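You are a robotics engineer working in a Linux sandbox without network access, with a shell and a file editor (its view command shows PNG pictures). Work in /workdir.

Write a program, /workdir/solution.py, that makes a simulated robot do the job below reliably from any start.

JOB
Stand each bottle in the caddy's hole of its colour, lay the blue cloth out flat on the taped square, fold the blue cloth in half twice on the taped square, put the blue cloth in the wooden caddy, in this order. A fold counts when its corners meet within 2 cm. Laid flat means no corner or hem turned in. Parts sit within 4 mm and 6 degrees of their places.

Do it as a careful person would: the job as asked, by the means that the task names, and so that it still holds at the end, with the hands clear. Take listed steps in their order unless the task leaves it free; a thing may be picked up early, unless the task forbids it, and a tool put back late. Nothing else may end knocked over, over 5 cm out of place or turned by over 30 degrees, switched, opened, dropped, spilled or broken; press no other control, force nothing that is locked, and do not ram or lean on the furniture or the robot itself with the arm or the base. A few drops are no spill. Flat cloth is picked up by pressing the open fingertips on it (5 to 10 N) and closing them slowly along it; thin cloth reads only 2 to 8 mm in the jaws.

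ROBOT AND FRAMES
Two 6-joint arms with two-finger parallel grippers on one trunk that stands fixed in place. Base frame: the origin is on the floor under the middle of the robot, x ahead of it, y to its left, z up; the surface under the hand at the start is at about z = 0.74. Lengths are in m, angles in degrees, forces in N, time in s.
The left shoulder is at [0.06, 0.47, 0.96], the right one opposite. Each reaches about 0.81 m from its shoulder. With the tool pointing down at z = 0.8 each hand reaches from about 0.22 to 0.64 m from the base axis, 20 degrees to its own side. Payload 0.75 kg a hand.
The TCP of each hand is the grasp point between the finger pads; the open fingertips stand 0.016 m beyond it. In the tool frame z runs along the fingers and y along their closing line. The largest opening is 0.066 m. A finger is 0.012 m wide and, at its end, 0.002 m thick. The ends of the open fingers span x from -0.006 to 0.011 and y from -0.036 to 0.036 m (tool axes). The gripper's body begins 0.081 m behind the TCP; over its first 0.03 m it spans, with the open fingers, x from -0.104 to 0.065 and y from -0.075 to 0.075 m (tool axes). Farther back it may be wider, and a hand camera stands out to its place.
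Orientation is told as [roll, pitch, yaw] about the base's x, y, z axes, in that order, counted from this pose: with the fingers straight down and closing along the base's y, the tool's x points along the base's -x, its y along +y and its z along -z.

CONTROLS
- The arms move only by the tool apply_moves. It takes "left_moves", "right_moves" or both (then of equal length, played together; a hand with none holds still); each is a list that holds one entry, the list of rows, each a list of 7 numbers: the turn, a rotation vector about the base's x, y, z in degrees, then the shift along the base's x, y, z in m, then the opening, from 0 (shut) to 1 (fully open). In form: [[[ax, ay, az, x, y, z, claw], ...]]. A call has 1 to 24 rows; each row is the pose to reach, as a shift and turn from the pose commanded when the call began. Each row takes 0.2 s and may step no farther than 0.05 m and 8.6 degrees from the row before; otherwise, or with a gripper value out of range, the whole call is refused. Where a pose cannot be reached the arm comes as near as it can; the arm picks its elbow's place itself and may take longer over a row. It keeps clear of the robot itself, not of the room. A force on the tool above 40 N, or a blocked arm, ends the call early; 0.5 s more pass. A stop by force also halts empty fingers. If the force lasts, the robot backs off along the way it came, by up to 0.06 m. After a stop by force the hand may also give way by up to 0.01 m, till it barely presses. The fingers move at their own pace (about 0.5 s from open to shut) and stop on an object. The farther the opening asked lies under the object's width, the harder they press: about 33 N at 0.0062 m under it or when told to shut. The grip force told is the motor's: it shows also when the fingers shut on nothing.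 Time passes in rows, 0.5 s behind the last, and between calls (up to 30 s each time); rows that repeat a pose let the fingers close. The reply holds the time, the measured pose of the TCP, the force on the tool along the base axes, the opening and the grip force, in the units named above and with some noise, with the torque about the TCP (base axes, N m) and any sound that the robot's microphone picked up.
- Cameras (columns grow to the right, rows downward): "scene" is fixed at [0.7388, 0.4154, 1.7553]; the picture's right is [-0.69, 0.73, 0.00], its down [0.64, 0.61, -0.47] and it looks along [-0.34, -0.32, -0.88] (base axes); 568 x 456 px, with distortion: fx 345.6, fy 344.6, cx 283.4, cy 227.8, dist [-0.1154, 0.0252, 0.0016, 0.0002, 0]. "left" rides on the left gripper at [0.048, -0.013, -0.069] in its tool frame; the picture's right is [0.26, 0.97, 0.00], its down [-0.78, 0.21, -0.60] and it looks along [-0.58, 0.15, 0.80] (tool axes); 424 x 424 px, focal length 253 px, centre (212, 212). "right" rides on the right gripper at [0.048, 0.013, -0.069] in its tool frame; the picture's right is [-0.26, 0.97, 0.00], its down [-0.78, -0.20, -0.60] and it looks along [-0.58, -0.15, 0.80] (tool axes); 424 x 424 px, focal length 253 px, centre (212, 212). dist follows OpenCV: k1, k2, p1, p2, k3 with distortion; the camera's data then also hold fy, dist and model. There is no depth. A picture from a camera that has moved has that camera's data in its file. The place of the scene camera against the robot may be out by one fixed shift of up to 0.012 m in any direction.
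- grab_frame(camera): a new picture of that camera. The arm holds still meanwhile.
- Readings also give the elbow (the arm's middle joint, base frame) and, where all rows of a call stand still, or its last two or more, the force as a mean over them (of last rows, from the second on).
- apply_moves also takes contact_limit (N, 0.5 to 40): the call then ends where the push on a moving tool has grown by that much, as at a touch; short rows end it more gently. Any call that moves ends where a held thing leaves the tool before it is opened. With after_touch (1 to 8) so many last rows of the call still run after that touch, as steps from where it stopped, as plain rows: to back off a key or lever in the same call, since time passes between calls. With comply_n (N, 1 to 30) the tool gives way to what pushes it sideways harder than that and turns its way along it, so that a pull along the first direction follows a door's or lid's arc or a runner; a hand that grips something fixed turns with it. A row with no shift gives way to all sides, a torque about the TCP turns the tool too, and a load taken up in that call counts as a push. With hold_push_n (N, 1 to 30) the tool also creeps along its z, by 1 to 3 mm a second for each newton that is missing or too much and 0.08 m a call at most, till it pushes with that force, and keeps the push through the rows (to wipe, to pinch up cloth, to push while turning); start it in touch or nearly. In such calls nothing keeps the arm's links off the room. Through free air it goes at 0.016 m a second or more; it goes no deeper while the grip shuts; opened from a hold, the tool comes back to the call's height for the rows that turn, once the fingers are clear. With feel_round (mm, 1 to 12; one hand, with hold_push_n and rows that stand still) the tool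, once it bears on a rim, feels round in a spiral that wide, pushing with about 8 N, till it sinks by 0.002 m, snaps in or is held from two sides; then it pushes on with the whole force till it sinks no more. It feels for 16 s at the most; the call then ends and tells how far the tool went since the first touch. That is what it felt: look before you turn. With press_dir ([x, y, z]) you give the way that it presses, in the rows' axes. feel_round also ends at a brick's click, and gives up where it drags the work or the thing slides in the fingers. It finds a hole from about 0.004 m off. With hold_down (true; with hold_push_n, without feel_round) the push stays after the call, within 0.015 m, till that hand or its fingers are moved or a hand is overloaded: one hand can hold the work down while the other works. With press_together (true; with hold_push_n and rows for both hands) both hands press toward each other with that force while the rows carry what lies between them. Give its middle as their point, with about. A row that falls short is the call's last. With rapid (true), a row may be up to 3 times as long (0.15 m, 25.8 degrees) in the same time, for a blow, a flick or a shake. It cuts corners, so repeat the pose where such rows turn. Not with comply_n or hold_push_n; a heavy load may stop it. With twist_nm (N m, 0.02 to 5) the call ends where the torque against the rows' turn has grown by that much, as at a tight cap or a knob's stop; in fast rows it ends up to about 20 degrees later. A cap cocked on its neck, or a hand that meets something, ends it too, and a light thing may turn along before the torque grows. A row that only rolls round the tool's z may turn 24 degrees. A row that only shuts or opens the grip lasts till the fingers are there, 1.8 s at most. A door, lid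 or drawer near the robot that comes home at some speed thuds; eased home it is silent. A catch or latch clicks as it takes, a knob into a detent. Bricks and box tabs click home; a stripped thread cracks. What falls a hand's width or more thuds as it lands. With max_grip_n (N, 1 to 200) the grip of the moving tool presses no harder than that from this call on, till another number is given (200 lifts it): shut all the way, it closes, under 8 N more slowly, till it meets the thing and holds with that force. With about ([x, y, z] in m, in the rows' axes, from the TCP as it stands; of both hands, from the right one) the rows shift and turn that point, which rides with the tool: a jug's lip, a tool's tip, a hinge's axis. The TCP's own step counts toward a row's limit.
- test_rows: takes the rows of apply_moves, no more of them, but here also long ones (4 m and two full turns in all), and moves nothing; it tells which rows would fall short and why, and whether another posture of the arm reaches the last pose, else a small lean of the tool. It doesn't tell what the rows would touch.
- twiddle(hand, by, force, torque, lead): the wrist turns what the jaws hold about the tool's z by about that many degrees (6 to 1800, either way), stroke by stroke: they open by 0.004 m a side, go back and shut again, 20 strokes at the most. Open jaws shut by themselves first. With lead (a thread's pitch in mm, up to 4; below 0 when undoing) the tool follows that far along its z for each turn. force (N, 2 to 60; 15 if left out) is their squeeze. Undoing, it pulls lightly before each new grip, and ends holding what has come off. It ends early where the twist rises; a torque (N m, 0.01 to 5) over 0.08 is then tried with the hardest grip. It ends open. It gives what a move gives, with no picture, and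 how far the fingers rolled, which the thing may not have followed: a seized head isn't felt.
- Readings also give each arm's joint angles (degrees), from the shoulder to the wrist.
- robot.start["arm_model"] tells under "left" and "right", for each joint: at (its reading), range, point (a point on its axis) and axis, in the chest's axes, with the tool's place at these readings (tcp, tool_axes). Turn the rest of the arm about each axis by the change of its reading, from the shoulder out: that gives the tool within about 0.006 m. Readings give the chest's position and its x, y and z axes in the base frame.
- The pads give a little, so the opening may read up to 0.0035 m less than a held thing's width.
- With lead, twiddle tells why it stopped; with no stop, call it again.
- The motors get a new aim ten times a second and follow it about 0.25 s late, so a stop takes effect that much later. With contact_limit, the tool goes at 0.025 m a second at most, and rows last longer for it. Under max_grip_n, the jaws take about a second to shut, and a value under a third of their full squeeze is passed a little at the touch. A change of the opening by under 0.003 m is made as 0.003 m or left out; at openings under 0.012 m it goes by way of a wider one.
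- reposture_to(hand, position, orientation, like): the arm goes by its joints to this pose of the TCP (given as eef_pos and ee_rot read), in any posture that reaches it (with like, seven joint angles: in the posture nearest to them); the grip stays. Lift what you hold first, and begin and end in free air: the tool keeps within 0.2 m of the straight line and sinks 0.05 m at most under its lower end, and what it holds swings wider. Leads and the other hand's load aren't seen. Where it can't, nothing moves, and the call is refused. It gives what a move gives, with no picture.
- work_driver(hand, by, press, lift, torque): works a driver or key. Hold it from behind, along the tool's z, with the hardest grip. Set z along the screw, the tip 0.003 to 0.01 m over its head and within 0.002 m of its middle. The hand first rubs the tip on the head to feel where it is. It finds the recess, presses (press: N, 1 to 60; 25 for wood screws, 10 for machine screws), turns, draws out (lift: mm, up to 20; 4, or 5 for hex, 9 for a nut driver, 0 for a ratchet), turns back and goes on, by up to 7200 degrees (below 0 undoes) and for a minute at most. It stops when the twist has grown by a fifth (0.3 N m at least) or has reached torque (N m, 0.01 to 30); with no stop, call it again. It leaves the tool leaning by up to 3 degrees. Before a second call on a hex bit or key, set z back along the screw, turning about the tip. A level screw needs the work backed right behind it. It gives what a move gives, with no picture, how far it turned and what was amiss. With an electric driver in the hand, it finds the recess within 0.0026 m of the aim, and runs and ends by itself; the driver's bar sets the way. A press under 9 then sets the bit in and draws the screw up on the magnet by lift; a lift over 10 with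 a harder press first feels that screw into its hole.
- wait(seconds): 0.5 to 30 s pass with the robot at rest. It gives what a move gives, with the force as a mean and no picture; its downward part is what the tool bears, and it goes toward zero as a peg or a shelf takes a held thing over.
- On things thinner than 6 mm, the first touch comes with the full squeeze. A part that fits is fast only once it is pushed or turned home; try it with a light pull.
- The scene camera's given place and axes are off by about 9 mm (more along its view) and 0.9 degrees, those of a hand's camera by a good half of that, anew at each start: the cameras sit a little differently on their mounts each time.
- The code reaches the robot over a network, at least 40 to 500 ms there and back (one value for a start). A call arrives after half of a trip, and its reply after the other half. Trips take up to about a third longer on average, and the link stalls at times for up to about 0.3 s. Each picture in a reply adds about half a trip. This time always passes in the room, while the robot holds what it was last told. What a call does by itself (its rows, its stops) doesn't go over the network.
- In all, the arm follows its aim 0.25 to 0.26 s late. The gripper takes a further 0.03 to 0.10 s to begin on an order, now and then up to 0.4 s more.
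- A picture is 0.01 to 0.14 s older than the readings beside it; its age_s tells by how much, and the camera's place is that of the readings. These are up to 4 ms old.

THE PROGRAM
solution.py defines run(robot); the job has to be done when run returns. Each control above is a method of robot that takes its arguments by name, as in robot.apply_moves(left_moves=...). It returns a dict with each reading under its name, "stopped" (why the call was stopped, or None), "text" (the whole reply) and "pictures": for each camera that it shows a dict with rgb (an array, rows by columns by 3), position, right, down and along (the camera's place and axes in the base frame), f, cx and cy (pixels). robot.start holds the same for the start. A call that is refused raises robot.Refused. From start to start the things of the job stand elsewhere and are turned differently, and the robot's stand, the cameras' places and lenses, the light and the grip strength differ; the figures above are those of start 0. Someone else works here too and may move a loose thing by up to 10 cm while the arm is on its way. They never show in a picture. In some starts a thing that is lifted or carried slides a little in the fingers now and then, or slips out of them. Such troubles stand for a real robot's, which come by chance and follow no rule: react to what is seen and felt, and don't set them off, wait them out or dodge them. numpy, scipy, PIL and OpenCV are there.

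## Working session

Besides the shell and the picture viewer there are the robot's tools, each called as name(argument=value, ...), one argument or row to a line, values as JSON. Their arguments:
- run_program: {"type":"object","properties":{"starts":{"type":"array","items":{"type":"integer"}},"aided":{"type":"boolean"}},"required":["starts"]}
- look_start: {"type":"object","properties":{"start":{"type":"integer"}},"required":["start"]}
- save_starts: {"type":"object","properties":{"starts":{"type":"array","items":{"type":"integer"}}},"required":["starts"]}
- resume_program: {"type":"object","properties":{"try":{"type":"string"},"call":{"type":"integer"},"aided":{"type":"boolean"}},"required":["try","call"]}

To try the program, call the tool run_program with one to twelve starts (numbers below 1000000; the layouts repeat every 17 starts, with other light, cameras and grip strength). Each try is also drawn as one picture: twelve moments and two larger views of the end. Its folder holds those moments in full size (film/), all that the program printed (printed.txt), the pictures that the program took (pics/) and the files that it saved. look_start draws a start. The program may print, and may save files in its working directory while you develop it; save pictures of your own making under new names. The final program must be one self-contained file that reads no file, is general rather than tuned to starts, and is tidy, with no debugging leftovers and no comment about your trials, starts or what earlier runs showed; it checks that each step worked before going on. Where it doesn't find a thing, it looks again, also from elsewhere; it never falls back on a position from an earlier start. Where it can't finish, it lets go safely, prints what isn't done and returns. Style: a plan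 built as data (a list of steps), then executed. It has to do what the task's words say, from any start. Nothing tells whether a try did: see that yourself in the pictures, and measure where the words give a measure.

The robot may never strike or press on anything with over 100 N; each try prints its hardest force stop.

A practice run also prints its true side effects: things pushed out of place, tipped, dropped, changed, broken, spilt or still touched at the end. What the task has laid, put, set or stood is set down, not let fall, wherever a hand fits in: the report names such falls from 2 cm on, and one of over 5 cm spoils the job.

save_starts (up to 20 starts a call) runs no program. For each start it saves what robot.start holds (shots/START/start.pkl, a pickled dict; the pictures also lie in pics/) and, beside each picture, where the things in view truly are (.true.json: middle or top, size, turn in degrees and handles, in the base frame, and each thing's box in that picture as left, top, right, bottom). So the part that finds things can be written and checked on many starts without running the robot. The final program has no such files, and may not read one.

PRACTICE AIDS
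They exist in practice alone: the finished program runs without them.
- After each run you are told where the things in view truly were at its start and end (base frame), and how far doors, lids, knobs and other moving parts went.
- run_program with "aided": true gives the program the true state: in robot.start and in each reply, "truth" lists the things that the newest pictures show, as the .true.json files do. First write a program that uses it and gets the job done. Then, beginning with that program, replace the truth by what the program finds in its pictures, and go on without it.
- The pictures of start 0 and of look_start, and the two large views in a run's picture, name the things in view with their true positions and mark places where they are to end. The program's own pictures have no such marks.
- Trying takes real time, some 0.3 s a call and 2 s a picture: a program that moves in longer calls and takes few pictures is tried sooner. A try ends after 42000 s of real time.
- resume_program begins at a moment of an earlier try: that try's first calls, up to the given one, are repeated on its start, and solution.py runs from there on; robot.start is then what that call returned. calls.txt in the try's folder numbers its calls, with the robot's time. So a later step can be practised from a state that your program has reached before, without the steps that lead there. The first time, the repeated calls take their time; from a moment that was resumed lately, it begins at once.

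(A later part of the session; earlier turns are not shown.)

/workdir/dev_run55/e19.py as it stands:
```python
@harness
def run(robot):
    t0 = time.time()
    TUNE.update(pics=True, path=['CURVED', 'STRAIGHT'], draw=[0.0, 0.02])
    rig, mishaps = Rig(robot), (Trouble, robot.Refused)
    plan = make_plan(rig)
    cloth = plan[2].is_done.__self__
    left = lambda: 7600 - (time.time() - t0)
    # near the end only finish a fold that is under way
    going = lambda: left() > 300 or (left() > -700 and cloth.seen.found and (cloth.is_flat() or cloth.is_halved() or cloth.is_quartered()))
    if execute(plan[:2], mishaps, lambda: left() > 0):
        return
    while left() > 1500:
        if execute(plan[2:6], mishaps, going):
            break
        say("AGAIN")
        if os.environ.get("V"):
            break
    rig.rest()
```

run_program(
  starts=[125,126,127,128,129,131,132,133,134,135,136,137],
  aided=true,
)

```text
start 125: the program ran to its end; ended at 905 s after 553 calls; force stops 0; side effects: none; picture: runs/056_start125/film.png
truly, at the start (base frame, m): white squeeze bottle middle [0.298, -0.535, 0.794], turned 150.0 degrees; violet squeeze bottle middle [0.272, -0.218, 0.794], turned -29.0 degrees; teal squeeze bottle middle [0.29, -0.399, 0.794], turned -151.0 degrees; black squeeze bottle middle [0.271, -0.299, 0.794], turned -49.0 degrees; blue cloth middle [0.616, 0.323, 0.758], its own corners [[0.647, 0.342, 0.741], [0.705, 0.318, 0.743], [0.512, 0.32, 0.764], [0.514, 0.376, 0.741]], 28% lying open; taped square top [0.432, 0.0, 0.74], turned -90.0 degrees; wooden caddy top [0.475, -0.35, 0.745], turned -90.0 degrees; wooden caddy middle [0.447, -0.35, 0.756], turned -90.0 degrees; yellow t-shirt middle [0.367, 0.338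, 0.762], its own corners (two of the hem, then the upper outer ends) [[0.344, 0.389, 0.743], [0.373, 0.334, 0.742], [0.305, 0.306, 0.741], [0.482, 0.382, 0.741]], the middle of its top edge [0.402, 0.293, 0.742], 22% lying open
truly, at the end (base frame, m): white squeeze bottle middle [0.364, -0.267, 0.799], turned -141.0 degrees; violet squeeze bottle middle [0.364, -0.323, 0.799], turned 18.0 degrees; teal squeeze bottle middle [0.365, -0.378, 0.799], turned -121.0 degrees; black squeeze bottle middle [0.365, -0.434, 0.799], turned -40.0 degrees; blue cloth middle [0.489, -0.012, 0.743], its own corners [[0.427, 0.127, 0.744], [0.432, -0.139, 0.751], [0.447, -0.156, 0.746], [0.421, 0.113, 0.753]], 51% lying open; taped square top [0.432, 0.0, 0.74], turned -90.0 degrees; wooden caddy top [0.475, -0.35, 0.745], turned -90.0 degrees; canvas post middle [0.342, 0.506, 0.766], turned 180.0 degrees; yellow t-shirt middle [0.367, 0.338, 0.762], its own corners (two of the hem, then the upper outer ends) [[0.344, 0.389, 0.743], [0.373, 0.334, 0.742], [0.305, 0.306, 0.741], [0.482, 0.382, 0.741]], the middle of its top edge [0.402, 0.293, 0.742], 22% lying open; canvas post middle [0.392, 0.506, 0.766], turned 180.0 degrees; steel ball middle [0.342, 0.554, 0.76], turned 180.0 degrees; canvas post middle [0.442, 0.506, 0.766], turned 180.0 degrees; wooden caddy middle [0.447, -0.35, 0.756], turned -90.0 degrees; steel ball middle [0.392, 0.554, 0.76], turned 180.0 degrees; steel ball middle [0.442, 0.554, 0.76], turned 180.0 degrees; canvas post middle [0.492, 0.506, 0.766], turned 180.0 degrees

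start 126: the program ran to its end; ended at 962 s after 508 calls; force stops 0; side effects: none; picture: runs/056_start126/film.png
truly, at the start (base frame, m): white squeeze bottle middle [0.281, -0.391, 0.794], turned -109.0 degrees; violet squeeze bottle middle [0.271, -0.213, 0.794], turned -37.0 degrees; teal squeeze bottle middle [0.373, -0.566, 0.794], turned 80.0 degrees; black squeeze bottle middle [0.283, -0.311, 0.794], turned 166.0 degrees; blue cloth middle [0.624, 0.342, 0.758], its own corners [[0.656, 0.337, 0.741], [0.698, 0.29, 0.743], [0.625, 0.294, 0.758], [0.539, 0.437, 0.741]], 28% lying open; taped square top [0.432, 0.0, 0.74], turned -90.0 degrees; wooden caddy top [0.475, -0.35, 0.745], turned -90.0 degrees; yellow t-shirt middle [0.367, 0.338, 0.762], its own corners (two of the hem, then the upper outer ends) [[0.344, 0.389, 0.743], [0.373, 0.334, 0.742], [0.305, 0.306, 0.741], [0.482, 0.382, 0.741]], the middle of its top edge [0.402, 0.293, 0.742], 22% lying open; wooden caddy middle [0.447, -0.35, 0.756], turned -90.0 degrees
truly, at the end (base frame, m): white squeeze bottle middle [0.365, -0.267, 0.799], turned -75.0 degrees; violet squeeze bottle middle [0.364, -0.323, 0.799], turned -42.0 degrees; teal squeeze bottle middle [0.365, -0.378, 0.799], turned 145.0 degrees; black squeeze bottle middle [0.364, -0.434, 0.799], turned 178.0 degrees; blue cloth middle [0.458, 0.017, 0.745], its own corners [[0.422, 0.019, 0.741], [0.511, -0.149, 0.741], [0.304, -0.02, 0.741], [0.457, 0.202, 0.747]], 71% lying open; taped square top [0.432, 0.0, 0.74], turned -90.0 degrees; wooden caddy top [0.475, -0.35, 0.745], turned -90.0 degrees; canvas post middle [0.342, 0.506, 0.766], turned 180.0 degrees; yellow t-shirt middle [0.367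, 0.338, 0.762], its own corners (two of the hem, then the upper outer ends) [[0.344, 0.389, 0.743], [0.373, 0.334, 0.742], [0.305, 0.306, 0.741], [0.482, 0.382, 0.741]], the middle of its top edge [0.402, 0.293, 0.742], 22% lying open; canvas post middle [0.392, 0.506, 0.766], turned 180.0 degrees; steel ball middle [0.342, 0.554, 0.76], turned 180.0 degrees; canvas post middle [0.442, 0.506, 0.766], turned 180.0 degrees; wooden caddy middle [0.447, -0.35, 0.756], turned -90.0 degrees; steel ball middle [0.392, 0.554, 0.76], turned 180.0 degrees; steel ball middle [0.442, 0.554, 0.76], turned 180.0 degrees; canvas post middle [0.492, 0.506, 0.766], turned 180.0 degrees
stand each bottle in its hole: the white bottle may have been moved
fold the cloth in half again: the fingers have not caught both hems

start 127: the program ran to its end; ended at 890 s after 470 calls; force stops 0; side effects: none; picture: runs/056_start127/film.png
truly, at the start (base frame, m): white squeeze bottle middle [0.284, -0.285, 0.794], turned -177.0 degrees; violet squeeze bottle middle [0.286, -0.228, 0.794], turned -152.0 degrees; teal squeeze bottle middle [0.267, -0.426, 0.794], turned 76.0 degrees; black squeeze bottle middle [0.28, -0.522, 0.794], turned -153.0 degrees; blue cloth middle [0.6, 0.345, 0.753], its own corners [[0.631, 0.347, 0.741], [0.679, 0.306, 0.741], [0.56, 0.266, 0.741], [0.505, 0.451, 0.741]], 37% lying open; taped square top [0.432, 0.0, 0.74], turned -90.0 degrees; wooden caddy top [0.475, -0.35, 0.745], turned -90.0 degrees; wooden caddy middle [0.447, -0.35, 0.756], turned -90.0 degrees; yellow t-shirt middle [0.367, 0.338, 0.762], its own corners (two of the hem, then the upper outer ends) [[0.344, 0.389, 0.743], [0.373, 0.334, 0.742], [0.305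, 0.306, 0.741], [0.482, 0.382, 0.741]], the middle of its top edge [0.402, 0.293, 0.742], 22% lying open
truly, at the end (base frame, m): white squeeze bottle middle [0.365, -0.267, 0.799], turned -164.0 degrees; violet squeeze bottle middle [0.366, -0.322, 0.799], turned -155.0 degrees; teal squeeze bottle middle [0.365, -0.379, 0.799], turned 111.0 degrees; black squeeze bottle middle [0.364, -0.434, 0.799], turned -85.0 degrees; blue cloth middle [0.489, -0.087, 0.749], its own corners [[0.481, -0.151, 0.741], [0.504, -0.14, 0.741], [0.408, -0.083, 0.743], [0.443, -0.004, 0.742]], 31% lying open; taped square top [0.432, 0.0, 0.74], turned -90.0 degrees; wooden caddy top [0.475, -0.35, 0.745], turned -90.0 degrees; canvas post middle [0.342, 0.506, 0.766], turned 180.0 degrees; yellow t-shirt middle [0.367, 0.338, 0.762], its own corners (two of the hem, then the upper outer ends) [[0.344, 0.389, 0.743], [0.373, 0.334, 0.742], [0.305, 0.306, 0.741], [0.482, 0.382, 0.742]], the middle of its top edge [0.402, 0.293, 0.742], 22% lying open; canvas post middle [0.392, 0.506, 0.766], turned 180.0 degrees; canvas post middle [0.442, 0.506, 0.766], turned 180.0 degrees; wooden caddy middle [0.447, -0.35, 0.756], turned -90.0 degrees; canvas post middle [0.492, 0.506, 0.766], turned 180.0 degrees; parts board middle [0.442, 0.53, 0.746], turned -90.0 degrees; steel ball middle [0.492, 0.554, 0.76], turned 180.0 degrees; hand knob middle [0.544, 0.506, 0.76], turned 180.0 degrees
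lay the cloth flat on the square: the fingers have not caught the cloth
lay the cloth flat on the square: the fingers have not caught the cloth
lay the cloth flat on the square: the fingers have not caught the cloth
lay the cloth flat on the square: the fingers have not caught the cloth
lay the cloth flat on the square: the fingers have not caught the cloth
lay the cloth flat on the square: the trailing cloth shows no tip to take
lay the cloth flat on the square: the fingers have not caught the cloth

start 128: the program ran to its end; ended at 952 s after 474 calls; force stops 0; side effects: none; picture: runs/056_start128/film.png
truly, at the start (base frame, m): white squeeze bottle middle [0.273, -0.414, 0.794], turned 14.0 degrees; violet squeeze bottle middle [0.273, -0.294, 0.794], turned -92.0 degrees; teal squeeze bottle middle [0.306, -0.534, 0.794], turned 5.0 degrees; black squeeze bottle middle [0.29, -0.352, 0.794], turned -5.0 degrees; blue cloth middle [0.567, 0.361, 0.757], its own corners [[0.593, 0.371, 0.741], [0.634, 0.263, 0.763], [0.587, 0.404, 0.767], [0.513, 0.47, 0.742]], 31% lying open; taped square top [0.432, 0.0, 0.74], turned -90.0 degrees; wooden caddy top [0.475, -0.35, 0.745], turned -90.0 degrees; wooden caddy middle [0.447, -0.35, 0.756], turned -90.0 degrees; yellow t-shirt middle [0.367, 0.338, 0.762], its own corners (two of the hem, then the upper outer ends) [[0.344, 0.389, 0.743], [0.373, 0.334, 0.742], [0.305, 0.306, 0.741], [0.482, 0.382, 0.741]], the middle of its top edge [0.402, 0.293, 0.742], 22% lying open
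truly, at the end (base frame, m): white squeeze bottle middle [0.364, -0.266, 0.799], turned 51.0 degrees; violet squeeze bottle middle [0.365, -0.322, 0.799], turned 23.0 degrees; teal squeeze bottle middle [0.365, -0.378, 0.799], turned 76.0 degrees; black squeeze bottle middle [0.364, -0.433, 0.799], turned 13.0 degrees; blue cloth middle [0.522, -0.108, 0.753], its own corners [[0.505, -0.053, 0.767], [0.503, -0.056, 0.767], [0.461, -0.029, 0.741], [0.516, -0.086, 0.741]], 27% lying open; taped square top [0.432, 0.0, 0.74], turned -90.0 degrees; wooden caddy top [0.475, -0.35, 0.745], turned -90.0 degrees; canvas post middle [0.342, 0.506, 0.766], turned 180.0 degrees; yellow t-shirt middle [0.367, 0.338, 0.762], its own corners (two of the hem, then the upper outer ends) [[0.344, 0.389, 0.743], [0.373, 0.334, 0.742], [0.305, 0.306, 0.741], [0.482, 0.382, 0.741]], the middle of its top edge [0.402, 0.293, 0.742], 22% lying open; canvas post middle [0.392, 0.506, 0.766], turned 180.0 degrees; steel ball middle [0.342, 0.554, 0.76], turned 180.0 degrees; canvas post middle [0.442, 0.506, 0.766], turned 180.0 degrees; wooden caddy middle [0.447, -0.35, 0.756], turned -90.0 degrees; steel ball middle [0.392, 0.554, 0.76], turned 180.0 degrees; steel ball middle [0.442, 0.554, 0.76], turned 180.0 degrees; canvas post middle [0.492, 0.506, 0.766], turned 180.0 degrees
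stand each bottle in its hole: the white bottle may have been moved
lay the cloth flat on the square: the trailing cloth shows no tip to take
lay the cloth flat on the square: the trailing cloth shows no tip to take
lay the cloth flat on the square: the trailing cloth shows no tip to take

start 129: the program ran to its end; ended at 1235 s after 673 calls; force stops 0; side effects: none; picture: runs/056_start129/film.png
truly, at the start (base frame, m): white squeeze bottle middle [0.264, -0.428, 0.794], turned 82.0 degrees; violet squeeze bottle middle [0.285, -0.254, 0.794], turned 159.0 degrees; teal squeeze bottle middle [0.34, -0.55, 0.794], turned 38.0 degrees; black squeeze bottle middle [0.295, -0.314, 0.794], turned 176.0 degrees; blue cloth middle [0.613, 0.335, 0.762], its own corners [[0.635, 0.346, 0.741], [0.66, 0.231, 0.741], [0.653, 0.345, 0.798], [0.528, 0.386, 0.741]], 30% lying open; taped square top [0.432, 0.0, 0.74], turned -90.0 degrees; wooden caddy top [0.475, -0.35, 0.745], turned -90.0 degrees; wooden caddy middle [0.447, -0.35, 0.756], turned -90.0 degrees; yellow t-shirt middle [0.367, 0.338, 0.762], its own corners (two of the hem, then the upper outer ends) [[0.344, 0.389, 0.743], [0.373, 0.334, 0.742], [0.305, 0.306, 0.741], [0.482, 0.382, 0.741]], the middle of its top edge [0.402, 0.293, 0.742], 22% lying open
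truly, at the end (base frame, m): white squeeze bottle middle [0.365, -0.267, 0.799], turned 112.0 degrees; violet squeeze bottle middle [0.365, -0.322, 0.799], turned -27.0 degrees; teal squeeze bottle middle [0.364, -0.379, 0.799], turned 101.0 degrees; black squeeze bottle middle [0.364, -0.434, 0.799], turned -142.0 degrees; blue cloth middle [0.491, -0.34, 0.749], its own corners [[0.543, -0.267, 0.749], [0.533, -0.266, 0.75], [0.536, -0.269, 0.759], [0.547, -0.275, 0.746]], 27% lying open; taped square top [0.432, 0.0, 0.74], turned -90.0 degrees; wooden caddy top [0.475, -0.35, 0.745], turned -90.0 degrees; canvas post middle [0.342, 0.506, 0.766], turned 180.0 degrees; yellow t-shirt middle [0.367, 0.338, 0.762], its own corners (two of the hem, then the upper outer ends) [[0.344, 0.389, 0.743], [0.373, 0.334, 0.742], [0.305, 0.306, 0.741], [0.482, 0.382, 0.741]], the middle of its top edge [0.402, 0.293, 0.742], 22% lying open; canvas post middle [0.392, 0.506, 0.766], turned 180.0 degrees; steel ball middle [0.342, 0.554, 0.76], turned 180.0 degrees; canvas post middle [0.442, 0.506, 0.766], turned 180.0 degrees; steel ball middle [0.392, 0.554, 0.76], turned 180.0 degrees; wooden caddy middle [0.447, -0.35, 0.756], turned -90.0 degrees; steel ball middle [0.442, 0.554, 0.76], turned 180.0 degrees; canvas post middle [0.492, 0.506, 0.766], turned 180.0 degrees
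stand each bottle in its hole: the white bottle may have been moved
lay the cloth flat on the square: the trailing cloth shows no tip to take
lay the cloth flat on the square: the trailing cloth shows no tip to take

start 131: the program ran to its end; ended at 946 s after 600 calls; force stops 0; side effects: none; picture: runs/056_start131/film.png
truly, at the start (base frame, m): white squeeze bottle middle [0.323, -0.564, 0.794], turned -179.0 degrees; violet squeeze bottle middle [0.273, -0.246, 0.794], turned -94.0 degrees; teal squeeze bottle middle [0.275, -0.399, 0.794], turned -169.0 degrees; black squeeze bottle middle [0.286, -0.313, 0.794], turned 179.0 degrees; blue cloth middle [0.592, 0.301, 0.752], its own corners [[0.635, 0.321, 0.741], [0.625, 0.212, 0.741], [0.561, 0.204, 0.746], [0.503, 0.41, 0.741]], 47% lying open; taped square top [0.432, 0.0, 0.74], turned -90.0 degrees; wooden caddy top [0.475, -0.35, 0.745], turned -90.0 degrees; wooden caddy middle [0.447, -0.35, 0.756], turned -90.0 degrees; yellow t-shirt middle [0.367, 0.338, 0.762], its own corners (two of the hem, then the upper outer ends) [[0.344, 0.389, 0.743], [0.373, 0.334, 0.742], [0.305, 0.306, 0.741], [0.482, 0.382, 0.741]], the middle of its top edge [0.402, 0.293, 0.742], 22% lying open
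truly, at the end (base frame, m): white squeeze bottle middle [0.365, -0.267, 0.799], turned -106.0 degrees; violet squeeze bottle middle [0.364, -0.323, 0.799], turned -64.0 degrees; teal squeeze bottle middle [0.364, -0.378, 0.799], turned -140.0 degrees; black squeeze bottle middle [0.366, -0.433, 0.799], turned -177.0 degrees; blue cloth middle [0.427, -0.009, 0.742], its own corners [[0.296, -0.143, 0.741], [0.557, -0.127, 0.761], [0.557, 0.123, 0.748], [0.29, 0.109, 0.741]], 99% lying open; taped square top [0.432, 0.0, 0.74], turned -90.0 degrees; wooden caddy top [0.475, -0.35, 0.745], turned -90.0 degrees; canvas post middle [0.342, 0.506, 0.766], turned 180.0 degrees; yellow t-shirt middle [0.367, 0.338, 0.762], its own corners (two of the hem, then the upper outer ends) [[0.344, 0.389, 0.743], [0.373, 0.334, 0.742], [0.305, 0.306, 0.741], [0.482, 0.382, 0.741]], the middle of its top edge [0.402, 0.293, 0.742], 22% lying open; canvas post middle [0.392, 0.506, 0.766], turned 180.0 degrees; steel ball middle [0.342, 0.554, 0.76], turned 180.0 degrees; canvas post middle [0.442, 0.506, 0.766], turned 180.0 degrees; wooden caddy middle [0.447, -0.35, 0.756], turned -90.0 degrees; steel ball middle [0.392, 0.554, 0.76], turned -180.0 degrees; steel ball middle [0.442, 0.554, 0.76], turned -180.0 degrees; canvas post middle [0.492, 0.506, 0.766], turned 180.0 degrees
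lay the cloth flat on the square: the fingers have not caught the cloth
lay the cloth flat on the square: the cloth is not in the fingers

start 132: the program ran to its end; ended at 973 s after 481 calls; force stops 0; side effects: none; picture: runs/056_start132/film.png
truly, at the start (base frame, m): white squeeze bottle middle [0.359, -0.511, 0.794], turned 157.0 degrees; violet squeeze bottle middle [0.267, -0.386, 0.794], turned 134.0 degrees; teal squeeze bottle middle [0.286, -0.487, 0.794], turned -68.0 degrees; black squeeze bottle middle [0.268, -0.251, 0.794], turned 152.0 degrees; blue cloth middle [0.598, 0.334, 0.755], its own corners [[0.63, 0.341, 0.741], [0.674, 0.287, 0.743], [0.562, 0.406, 0.765], [0.497, 0.418, 0.741]], 32% lying open; taped square top [0.432, 0.0, 0.74], turned -90.0 degrees; wooden caddy top [0.475, -0.35, 0.745], turned -90.0 degrees; wooden caddy middle [0.447, -0.35, 0.756], turned -90.0 degrees; folded yellow t-shirt middle [0.755, -0.113, 0.771], turned -89.0 degrees; folded yellow t-shirt middle [0.753, -0.11, 0.75], turned -91.0 degrees; yellow t-shirt middle [0.367, 0.338, 0.762], its own corners (two of the hem, then the upper outer ends) [[0.344, 0.389, 0.743], [0.373, 0.334, 0.742], [0.305, 0.306, 0.741], [0.482, 0.382, 0.741]], the middle of its top edge [0.402, 0.293, 0.742], 22% lying open
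truly, at the end (base frame, m): white squeeze bottle middle [0.364, -0.267, 0.799], turned -141.0 degrees; violet squeeze bottle middle [0.366, -0.322, 0.799], turned 157.0 degrees; teal squeeze bottle middle [0.365, -0.378, 0.799], turned -15.0 degrees; black squeeze bottle middle [0.366, -0.434, 0.799], turned 152.0 degrees; blue cloth middle [0.463, -0.001, 0.744], its own corners [[0.494, 0.187, 0.744], [0.347, -0.016, 0.741], [0.516, -0.179, 0.756], [0.429, 0.009, 0.741]], 53% lying open; taped square top [0.432, 0.0, 0.74], turned -90.0 degrees; wooden caddy top [0.475, -0.35, 0.745], turned -90.0 degrees; canvas post middle [0.342, 0.506, 0.766], turned 180.0 degrees; yellow t-shirt middle [0.367, 0.338, 0.762], its own corners (two of the hem, then the upper outer ends) [[0.344, 0.389, 0.743], [0.373, 0.334, 0.742], [0.305, 0.306, 0.741], [0.482, 0.382, 0.741]], the middle of its top edge [0.402, 0.293, 0.742], 22% lying open; canvas post middle [0.392, 0.506, 0.766], turned 180.0 degrees; steel ball middle [0.342, 0.554, 0.76], turned 180.0 degrees; canvas post middle [0.442, 0.506, 0.766], turned 180.0 degrees; wooden caddy middle [0.447, -0.35, 0.756], turned -90.0 degrees; steel ball middle [0.392, 0.554, 0.76], turned -180.0 degrees; steel ball middle [0.442, 0.554, 0.76], turned -180.0 degrees; canvas post middle [0.492, 0.506, 0.766], turned 180.0 degrees
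stand each bottle in its hole: the white bottle may have been moved
lay the cloth flat on the square: the trailing cloth shows no tip to take
lay the cloth flat on the square: the cloth's edge is not where it was
lay the cloth flat on the square: the cloth's edge is not where it was
lay the cloth flat on the square: the cloth's edge is not where it was
lay the cloth flat on the square: the cloth's edge is not where it was

start 133: the program ran to its end; ended at 927 s after 544 calls; force stops 0; side effects: none; picture: runs/056_start133/film.png
truly, at the start (base frame, m): white squeeze bottle middle [0.286, -0.322, 0.794], turned 165.0 degrees; violet squeeze bottle middle [0.288, -0.26, 0.794], turned -25.0 degrees; teal squeeze bottle middle [0.261, -0.401, 0.794], turned -76.0 degrees; black squeeze bottle middle [0.409, -0.543, 0.794], turned -70.0 degrees; blue cloth middle [0.635, 0.33, 0.752], its own corners [[0.654, 0.331, 0.741], [0.69, 0.265, 0.741], [0.663, 0.388, 0.743], [0.557, 0.447, 0.741]], 32% lying open; taped square top [0.432, 0.0, 0.74], turned -90.0 degrees; wooden caddy top [0.475, -0.35, 0.745], turned -90.0 degrees; wooden caddy middle [0.447, -0.35, 0.756], turned -90.0 degrees; yellow t-shirt middle [0.367, 0.338, 0.762], its own corners (two of the hem, then the upper outer ends) [[0.344, 0.389, 0.743], [0.373, 0.334, 0.742], [0.305, 0.306, 0.741], [0.482, 0.382, 0.741]], the middle of its top edge [0.402, 0.293, 0.742], 22% lying open
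truly, at the end (base frame, m): white squeeze bottle middle [0.366, -0.267, 0.799], turned 134.0 degrees; violet squeeze bottle middle [0.364, -0.323, 0.799], turned -22.0 degrees; teal squeeze bottle middle [0.365, -0.379, 0.799], turned -49.0 degrees; black squeeze bottle middle [0.366, -0.434, 0.799], turned -12.0 degrees; blue cloth middle [0.495, -0.345, 0.751], its own corners [[0.553, -0.281, 0.746], [0.55, -0.276, 0.746], [0.55, -0.276, 0.75], [0.545, -0.279, 0.753]], 27% lying open; taped square top [0.432, 0.0, 0.74], turned -90.0 degrees; wooden caddy top [0.475, -0.35, 0.745], turned -90.0 degrees; canvas post middle [0.342, 0.506, 0.766], turned 180.0 degrees; yellow t-shirt middle [0.367, 0.338, 0.762], its own corners (two of the hem, then the upper outer ends) [[0.344, 0.389, 0.743], [0.373, 0.334, 0.742], [0.305, 0.306, 0.741], [0.482, 0.382, 0.741]], the middle of its top edge [0.402, 0.293, 0.742], 22% lying open; canvas post middle [0.392, 0.506, 0.766], turned 180.0 degrees; steel ball middle [0.342, 0.554, 0.76], turned 180.0 degrees; canvas post middle [0.442, 0.506, 0.766], turned 180.0 degrees; steel ball middle [0.392, 0.554, 0.76], turned -180.0 degrees; wooden caddy middle [0.447, -0.35, 0.756], turned -90.0 degrees; steel ball middle [0.442, 0.554, 0.76], turned -180.0 degrees; canvas post middle [0.492, 0.506, 0.766], turned 180.0 degrees
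lay the cloth flat on the square: the trailing cloth shows no tip to take
lay the cloth flat on the square: the trailing cloth shows no tip to take

start 134: the program ran to its end; ended at 936 s after 478 calls; force stops 0; side effects: none; picture: runs/056_start134/film.png
truly, at the start (base frame, m): white squeeze bottle middle [0.272, -0.4, 0.794], turned -113.0 degrees; violet squeeze bottle middle [0.293, -0.238, 0.794], turned -23.0 degrees; teal squeeze bottle middle [0.356, -0.541, 0.794], turned 86.0 degrees; black squeeze bottle middle [0.291, -0.304, 0.794], turned 178.0 degrees; blue cloth middle [0.6, 0.326, 0.761], its own corners [[0.62, 0.335, 0.741], [0.66, 0.24, 0.766], [0.644, 0.329, 0.785], [0.509, 0.393, 0.741]], 25% lying open; taped square top [0.432, 0.0, 0.74], turned -90.0 degrees; wooden caddy top [0.475, -0.35, 0.745], turned -90.0 degrees; wooden caddy middle [0.447, -0.35, 0.756], turned -90.0 degrees; yellow t-shirt middle [0.367, 0.338, 0.762], its own corners (two of the hem, then the upper outer ends) [[0.344, 0.389, 0.743], [0.373, 0.334, 0.742], [0.305, 0.306, 0.741], [0.482, 0.382, 0.741]], the middle of its top edge [0.402, 0.293, 0.742], 22% lying open
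truly, at the end (base frame, m): white squeeze bottle middle [0.364, -0.267, 0.799], turned -58.0 degrees; violet squeeze bottle middle [0.366, -0.323, 0.799], turned 99.0 degrees; teal squeeze bottle middle [0.365, -0.377, 0.799], turned 146.0 degrees; black squeeze bottle middle [0.365, -0.433, 0.799], turned -171.0 degrees; blue cloth middle [0.488, 0.095, 0.745], its own corners [[0.332, 0.065, 0.751], [0.483, -0.056, 0.759], [0.527, 0.162, 0.747], [0.468, 0.259, 0.741]], 74% lying open; taped square top [0.432, 0.0, 0.74], turned -90.0 degrees; wooden caddy top [0.475, -0.35, 0.745], turned -90.0 degrees; canvas post middle [0.342, 0.506, 0.766], turned 180.0 degrees; yellow t-shirt middle [0.367, 0.338, 0.762], its own corners (two of the hem, then the upper outer ends) [[0.344, 0.389, 0.743], [0.373, 0.334, 0.742], [0.305, 0.306, 0.741], [0.482, 0.382, 0.741]], the middle of its top edge [0.402, 0.293, 0.742], 22% lying open; canvas post middle [0.392, 0.506, 0.766], turned 180.0 degrees; steel ball middle [0.342, 0.554, 0.76], turned 180.0 degrees; canvas post middle [0.442, 0.506, 0.766], turned 180.0 degrees; steel ball middle [0.392, 0.554, 0.76], turned 180.0 degrees; wooden caddy middle [0.447, -0.35, 0.756], turned -90.0 degrees; steel ball middle [0.442, 0.554, 0.76], turned 180.0 degrees; canvas post middle [0.492, 0.506, 0.766], turned 180.0 degrees
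stand each bottle in its hole: the white bottle may have been moved
lay the cloth flat on the square: the fingers have not caught the cloth
lay the cloth flat on the square: the trailing cloth shows no tip to take
lay the cloth flat on the square: the cloth is not in the fingers

start 135: the program ran to its end; ended at 909 s after 522 calls; force stops 0; side effects: none; picture: runs/056_start135/film.png
truly, at the start (base frame, m): white squeeze bottle middle [0.263, -0.338, 0.794], turned 164.0 degrees; violet squeeze bottle middle [0.272, -0.231, 0.794], turned 156.0 degrees; teal squeeze bottle middle [0.461, -0.556, 0.794], turned -145.0 degrees; black squeeze bottle middle [0.326, -0.573, 0.794], turned -173.0 degrees; blue cloth middle [0.586, 0.317, 0.761], its own corners [[0.619, 0.326, 0.741], [0.665, 0.276, 0.747], [0.589, 0.283, 0.793], [0.481, 0.377, 0.741]], 28% lying open; taped square top [0.432, 0.0, 0.74], turned -90.0 degrees; wooden caddy top [0.475, -0.35, 0.745], turned -90.0 degrees; wooden caddy middle [0.447, -0.35, 0.756], turned -90.0 degrees; yellow t-shirt middle [0.367, 0.338, 0.762], its own corners (two of the hem, then the upper outer ends) [[0.344, 0.389, 0.743], [0.373, 0.334, 0.742], [0.305, 0.306, 0.741], [0.482, 0.382, 0.742]], the middle of its top edge [0.402, 0.293, 0.742], 22% lying open
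truly, at the end (base frame, m): white squeeze bottle middle [0.365, -0.267, 0.799], turned -175.0 degrees; violet squeeze bottle middle [0.364, -0.323, 0.799], turned 153.0 degrees; teal squeeze bottle middle [0.365, -0.379, 0.799], turned -85.0 degrees; black squeeze bottle middle [0.364, -0.434, 0.799], turned -105.0 degrees; blue cloth middle [0.528, 0.002, 0.743], its own corners [[0.451, -0.126, 0.746], [0.486, 0.138, 0.748], [0.513, 0.151, 0.741], [0.441, -0.109, 0.744]], 50% lying open; taped square top [0.432, 0.0, 0.74], turned -90.0 degrees; wooden caddy top [0.475, -0.35, 0.745], turned -90.0 degrees; canvas post middle [0.342, 0.506, 0.766], turned 180.0 degrees; yellow t-shirt middle [0.367, 0.338, 0.762], its own corners (two of the hem, then the upper outer ends) [[0.344, 0.389, 0.743], [0.373, 0.334, 0.742], [0.305, 0.306, 0.741], [0.482, 0.382, 0.741]], the middle of its top edge [0.402, 0.293, 0.742], 22% lying open; canvas post middle [0.392, 0.506, 0.766], turned 180.0 degrees; steel ball middle [0.342, 0.554, 0.76], turned 180.0 degrees; canvas post middle [0.442, 0.506, 0.766], turned 180.0 degrees; wooden caddy middle [0.447, -0.35, 0.756], turned -90.0 degrees; steel ball middle [0.392, 0.554, 0.76], turned 180.0 degrees; steel ball middle [0.442, 0.554, 0.76], turned 180.0 degrees; canvas post middle [0.492, 0.506, 0.766], turned 180.0 degrees
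stand each bottle in its hole: the white bottle may have been moved
lay the cloth flat on the square: the trailing cloth shows no tip to take

start 136: the program ran to its end; ended at 1086 s after 549 calls; force stops 0; side effects: none; picture: runs/056_start136/film.png
truly, at the start (base frame, m): white squeeze bottle middle [0.373, -0.534, 0.794], turned 179.0 degrees; violet squeeze bottle middle [0.285, -0.23, 0.794], turned 158.0 degrees; teal squeeze bottle middle [0.278, -0.46, 0.794], turned 123.0 degrees; black squeeze bottle middle [0.276, -0.34, 0.794], turned 120.0 degrees; blue cloth middle [0.598, 0.306, 0.754], its own corners [[0.627, 0.316, 0.741], [0.674, 0.26, 0.743], [0.549, 0.376, 0.774], [0.543, 0.421, 0.741]], 31% lying open; taped square top [0.432, 0.0, 0.74], turned -90.0 degrees; wooden caddy top [0.475, -0.35, 0.745], turned -90.0 degrees; wooden caddy middle [0.447, -0.35, 0.756], turned -90.0 degrees; yellow t-shirt middle [0.367, 0.338, 0.762], its own corners (two of the hem, then the upper outer ends) [[0.344, 0.389, 0.743], [0.373, 0.334, 0.742], [0.305, 0.306, 0.741], [0.482, 0.382, 0.741]], the middle of its top edge [0.402, 0.293, 0.742], 22% lying open; folded yellow t-shirt middle [0.755, -0.113, 0.771], turned -89.0 degrees
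truly, at the end (base frame, m): white squeeze bottle middle [0.364, -0.267, 0.799], turned -115.0 degrees; violet squeeze bottle middle [0.364, -0.323, 0.799], turned 157.0 degrees; teal squeeze bottle middle [0.365, -0.379, 0.799], turned 167.0 degrees; black squeeze bottle middle [0.364, -0.433, 0.799], turned 134.0 degrees; blue cloth middle [0.491, -0.342, 0.749], its own corners [[0.538, -0.268, 0.753], [0.54, -0.27, 0.746], [0.544, -0.273, 0.746], [0.538, -0.271, 0.755]], 27% lying open; taped square top [0.432, 0.0, 0.74], turned -90.0 degrees; wooden caddy top [0.475, -0.35, 0.745], turned -90.0 degrees; canvas post middle [0.342, 0.506, 0.766], turned 180.0 degrees; yellow t-shirt middle [0.367, 0.338, 0.762], its own corners (two of the hem, then the upper outer ends) [[0.344, 0.389, 0.743], [0.373, 0.334, 0.742], [0.305, 0.306, 0.741], [0.482, 0.382, 0.741]], the middle of its top edge [0.402, 0.293, 0.742], 22% lying open; canvas post middle [0.392, 0.506, 0.766], turned 180.0 degrees; steel ball middle [0.342, 0.554, 0.76], turned 180.0 degrees; canvas post middle [0.442, 0.506, 0.766], turned 180.0 degrees; steel ball middle [0.392, 0.554, 0.76], turned 180.0 degrees; wooden caddy middle [0.447, -0.35, 0.756], turned -90.0 degrees; steel ball middle [0.442, 0.554, 0.76], turned 180.0 degrees; canvas post middle [0.492, 0.506, 0.766], turned 180.0 degrees
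stand each bottle in its hole: the violet bottle may have been moved
lay the cloth flat on the square: the trailing cloth shows no tip to take

start 137: the program ran to its end; ended at 1010 s after 655 calls; force stops 0; side effects: none; picture: runs/056_start137/film.png
truly, at the start (base frame, m): white squeeze bottle middle [0.284, -0.398, 0.794], turned 175.0 degrees; violet squeeze bottle middle [0.278, -0.226, 0.794], turned -119.0 degrees; teal squeeze bottle middle [0.374, -0.543, 0.794], turned -143.0 degrees; black squeeze bottle middle [0.291, -0.319, 0.794], turned 98.0 degrees; blue cloth middle [0.594, 0.364, 0.754], its own corners [[0.625, 0.37, 0.741], [0.676, 0.319, 0.746], [0.557, 0.425, 0.743], [0.476, 0.422, 0.747]], 30% lying open; taped square top [0.432, 0.0, 0.74], turned -90.0 degrees; wooden caddy top [0.475, -0.35, 0.745], turned -90.0 degrees; wooden caddy middle [0.447, -0.35, 0.756], turned -90.0 degrees; yellow t-shirt middle [0.367, 0.338, 0.762], its own corners (two of the hem, then the upper outer ends) [[0.344, 0.389, 0.743], [0.373, 0.334, 0.742], [0.305, 0.306, 0.741], [0.482, 0.382, 0.741]], the middle of its top edge [0.402, 0.293, 0.742], 22% lying open; folded yellow t-shirt middle [0.755, -0.113, 0.771], turned -89.0 degrees; folded yellow t-shirt middle [0.753, -0.11, 0.75], turned -91.0 degrees
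truly, at the end (base frame, m): white squeeze bottle middle [0.364, -0.266, 0.799], turned -149.0 degrees; violet squeeze bottle middle [0.364, -0.322, 0.799], turned -121.0 degrees; teal squeeze bottle middle [0.364, -0.379, 0.799], turned -84.0 degrees; black squeeze bottle middle [0.365, -0.434, 0.799], turned 131.0 degrees; blue cloth middle [0.375, -0.016, 0.751], its own corners [[0.283, -0.068, 0.741], [0.275, -0.015, 0.741], [0.33, 0.072, 0.743], [0.331, 0.037, 0.742]], 31% lying open; taped square top [0.432, 0.0, 0.74], turned -90.0 degrees; wooden caddy top [0.475, -0.35, 0.745], turned -90.0 degrees; canvas post middle [0.342, 0.506, 0.766], turned 180.0 degrees; yellow t-shirt middle [0.367, 0.338, 0.762], its own corners (two of the hem, then the upper outer ends) [[0.344, 0.389, 0.743], [0.373, 0.334, 0.742], [0.305, 0.306, 0.741], [0.482, 0.382, 0.742]], the middle of its top edge [0.402, 0.293, 0.742], 22% lying open; canvas post middle [0.392, 0.506, 0.766], turned 180.0 degrees; steel ball middle [0.342, 0.554, 0.76], turned 180.0 degrees; canvas post middle [0.442, 0.506, 0.766], turned 180.0 degrees; wooden caddy middle [0.447, -0.35, 0.756], turned -90.0 degrees; steel ball middle [0.392, 0.554, 0.76], turned -180.0 degrees; steel ball middle [0.442, 0.554, 0.76], turned -180.0 degrees; canvas post middle [0.492, 0.506, 0.766], turned 180.0 degrees
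stand each bottle in its hole: the white bottle may have been moved
stand each bottle in its hole: stopped in row 4 (right hand): the held thing left the tool; the commanded pose is now the measured one
stand each bottle in its hole: the bottle has slid down in the fingers
stand each bottle in its hole: the bottle has slid down in the fingers
stand each bottle in its hole: the bottle has slid down in the fingers
lay the cloth flat on the square: the fingers have not caught the cloth
lay the cloth flat on the square: the fingers have not caught the cloth
lay the cloth flat on the square: the trailing cloth shows no tip to take
```

```bash
cd /workdir/dev; cat e19.py; python3 t86.py 056
```

```text
@harness
def run(robot):
    t0 = time.time()
    TUNE.update(pics=True)
    rig, mishaps = Rig(robot), (Trouble, robot.Refused)
    plan = make_plan(rig)
    cloth = plan[2].is_done.__self__
    left = lambda: 7600 - (time.time() - t0)
    # near the end only finish a fold that is under way
    going = lambda: left() > 300 or (left() > -700 and cloth.seen.found and (cloth.is_flat() or cloth.is_halved() or cloth.is_quartered()))
    if execute(plan[:2], mishaps, lambda: left() > 0):
        return
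    while left() > 1500:
        if execute(plan[2:6], mishaps, going):
            break
        say("AGAIN")
        if os.environ.get("V"):
            break
    rig.rest()
125 B@140 10 fe 20 O t 69 S 98 u 98 FLAT@309 F1[201] (5) F2[226] ((11)) STOW END12 |
      6 fe 24 O t t t 69 S 98 u 98 u 97 S 94 u 97 u 97 S 96 u 97 FLAT@819 F1[497] (14) S 50
126 ! B@187 4 fe 27 O t 48 S 68 S 97 S 94 S 96 FLAT@482 F1[268] (7) F2[290] ! 37 O t 46 S 97 FLAT@718 F1[389] (8) F2[414] ((18)) O t 33 O t 69
127 B@156 8 fe 20 O ! 21 O t t t 87 S ! 81 S 95 u 97 FLAT@475 F1[256] (6) F2[281] ((24)) STOW END18 |
      5 fe 17 O ! 19 O ! 19 O ! 19 O ! 25 O t t ! 28
128 ! B@182 6 fe 24 O t 36 O t 99 FLAT@396 F1[203] (7) F2[228] ((16)) STOW END15 |
      5 fe 31 O t 97 FLAT@684 F1[342] (9) F2[366] ((23)) O ! 22 O ! 27 fe 32 O ! 25
129 ! B@172 10 fe 22 O t 78 S 97 FLAT@333 F1[191] (8) F2[215] ((25)) O ! 23 O t 69 S 97 FLAT@586 F1[327] (5) F2[352] ((18)) STOW END17 |
      6 fe 17 O ! 25 O t 63 S 98 u 98 u 98 S 97 u 97 S 97 FLAT@1093 F1[597] (8) F2[622] ((16)) STOW END18 |
     
131 B@146 23 fe 18 O ! 20 O t 48 S 96 S 97 S 98 FLAT@398 F1[259] (8) F2[283] ((15)) STOW END13 7 fe 18 O t 53 S 96 u 97 FLAT@691 F1[437] (41) S 54 S 46 S 52 S ! 31 O t 98
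132 ! B@200 8 fe 28 O t 98 FLAT@341 F1[178] (8) F2[203] ((25)) O t 99 u 98 FLAT@562 F1[281] (7) F2[307] ((50)) O ! 25 O t t 47 S ! 47 S ! 47 S ! 47 S ! 47 O t 47
133 B@149 3 fe 20 O t t 46 S 46 O t 51 S 96 FLAT@439 F1[263] (10) F2[288] ((33)) O ! 23 O ! 25 O t t 69 S 94 S 96 FLAT@797 F1[473] (4) F2[495] ((8)) STOW END11 |
     
134 ! B@190 8 fe 22 O t 65 S 98 u 98 FLAT@400 F1[216] (4) F2[242] ((12)) STOW END13 |
      5 fe 20 O ! 21 O ! 22 fe 16 O t t ! 36 O t t 71
135 ! B@168 7 fe 20 O t 56 S 97 FLAT@322 F1[205] (9) F2[230] ((30)) O ! 23 O t 37 O t 64 S 98 u 98 FLAT@675 F1[397] (14) F2[422] ((57)) O t 50 O t 49
136 ! B@204 14 fe 31 O t 69 S 97 u 97 S 88 S 92 S 93 S 96 FLAT@598 F1[312] (6) F2[337] ((25)) O ! 18 O t 96 S 97 u 98 u 98 FLAT@932 F1[474] (6) F2[498] ((10)) STOW END11 |
     
137 ! ! ! ! ! B@222 1 fe 18 O t 70 S 97 FLAT@351 F1[243] (18) S 50 S 49 S ! 48 S 97 FLAT@528 F1[357] (15) F2[382] ((17)) STOW END16 |
      6 fe 21 O ! 23 O ! 31 O t 65 S 65 S 96 u 97 FLAT@920 F1[603] (10) F2[629] ((148))
```

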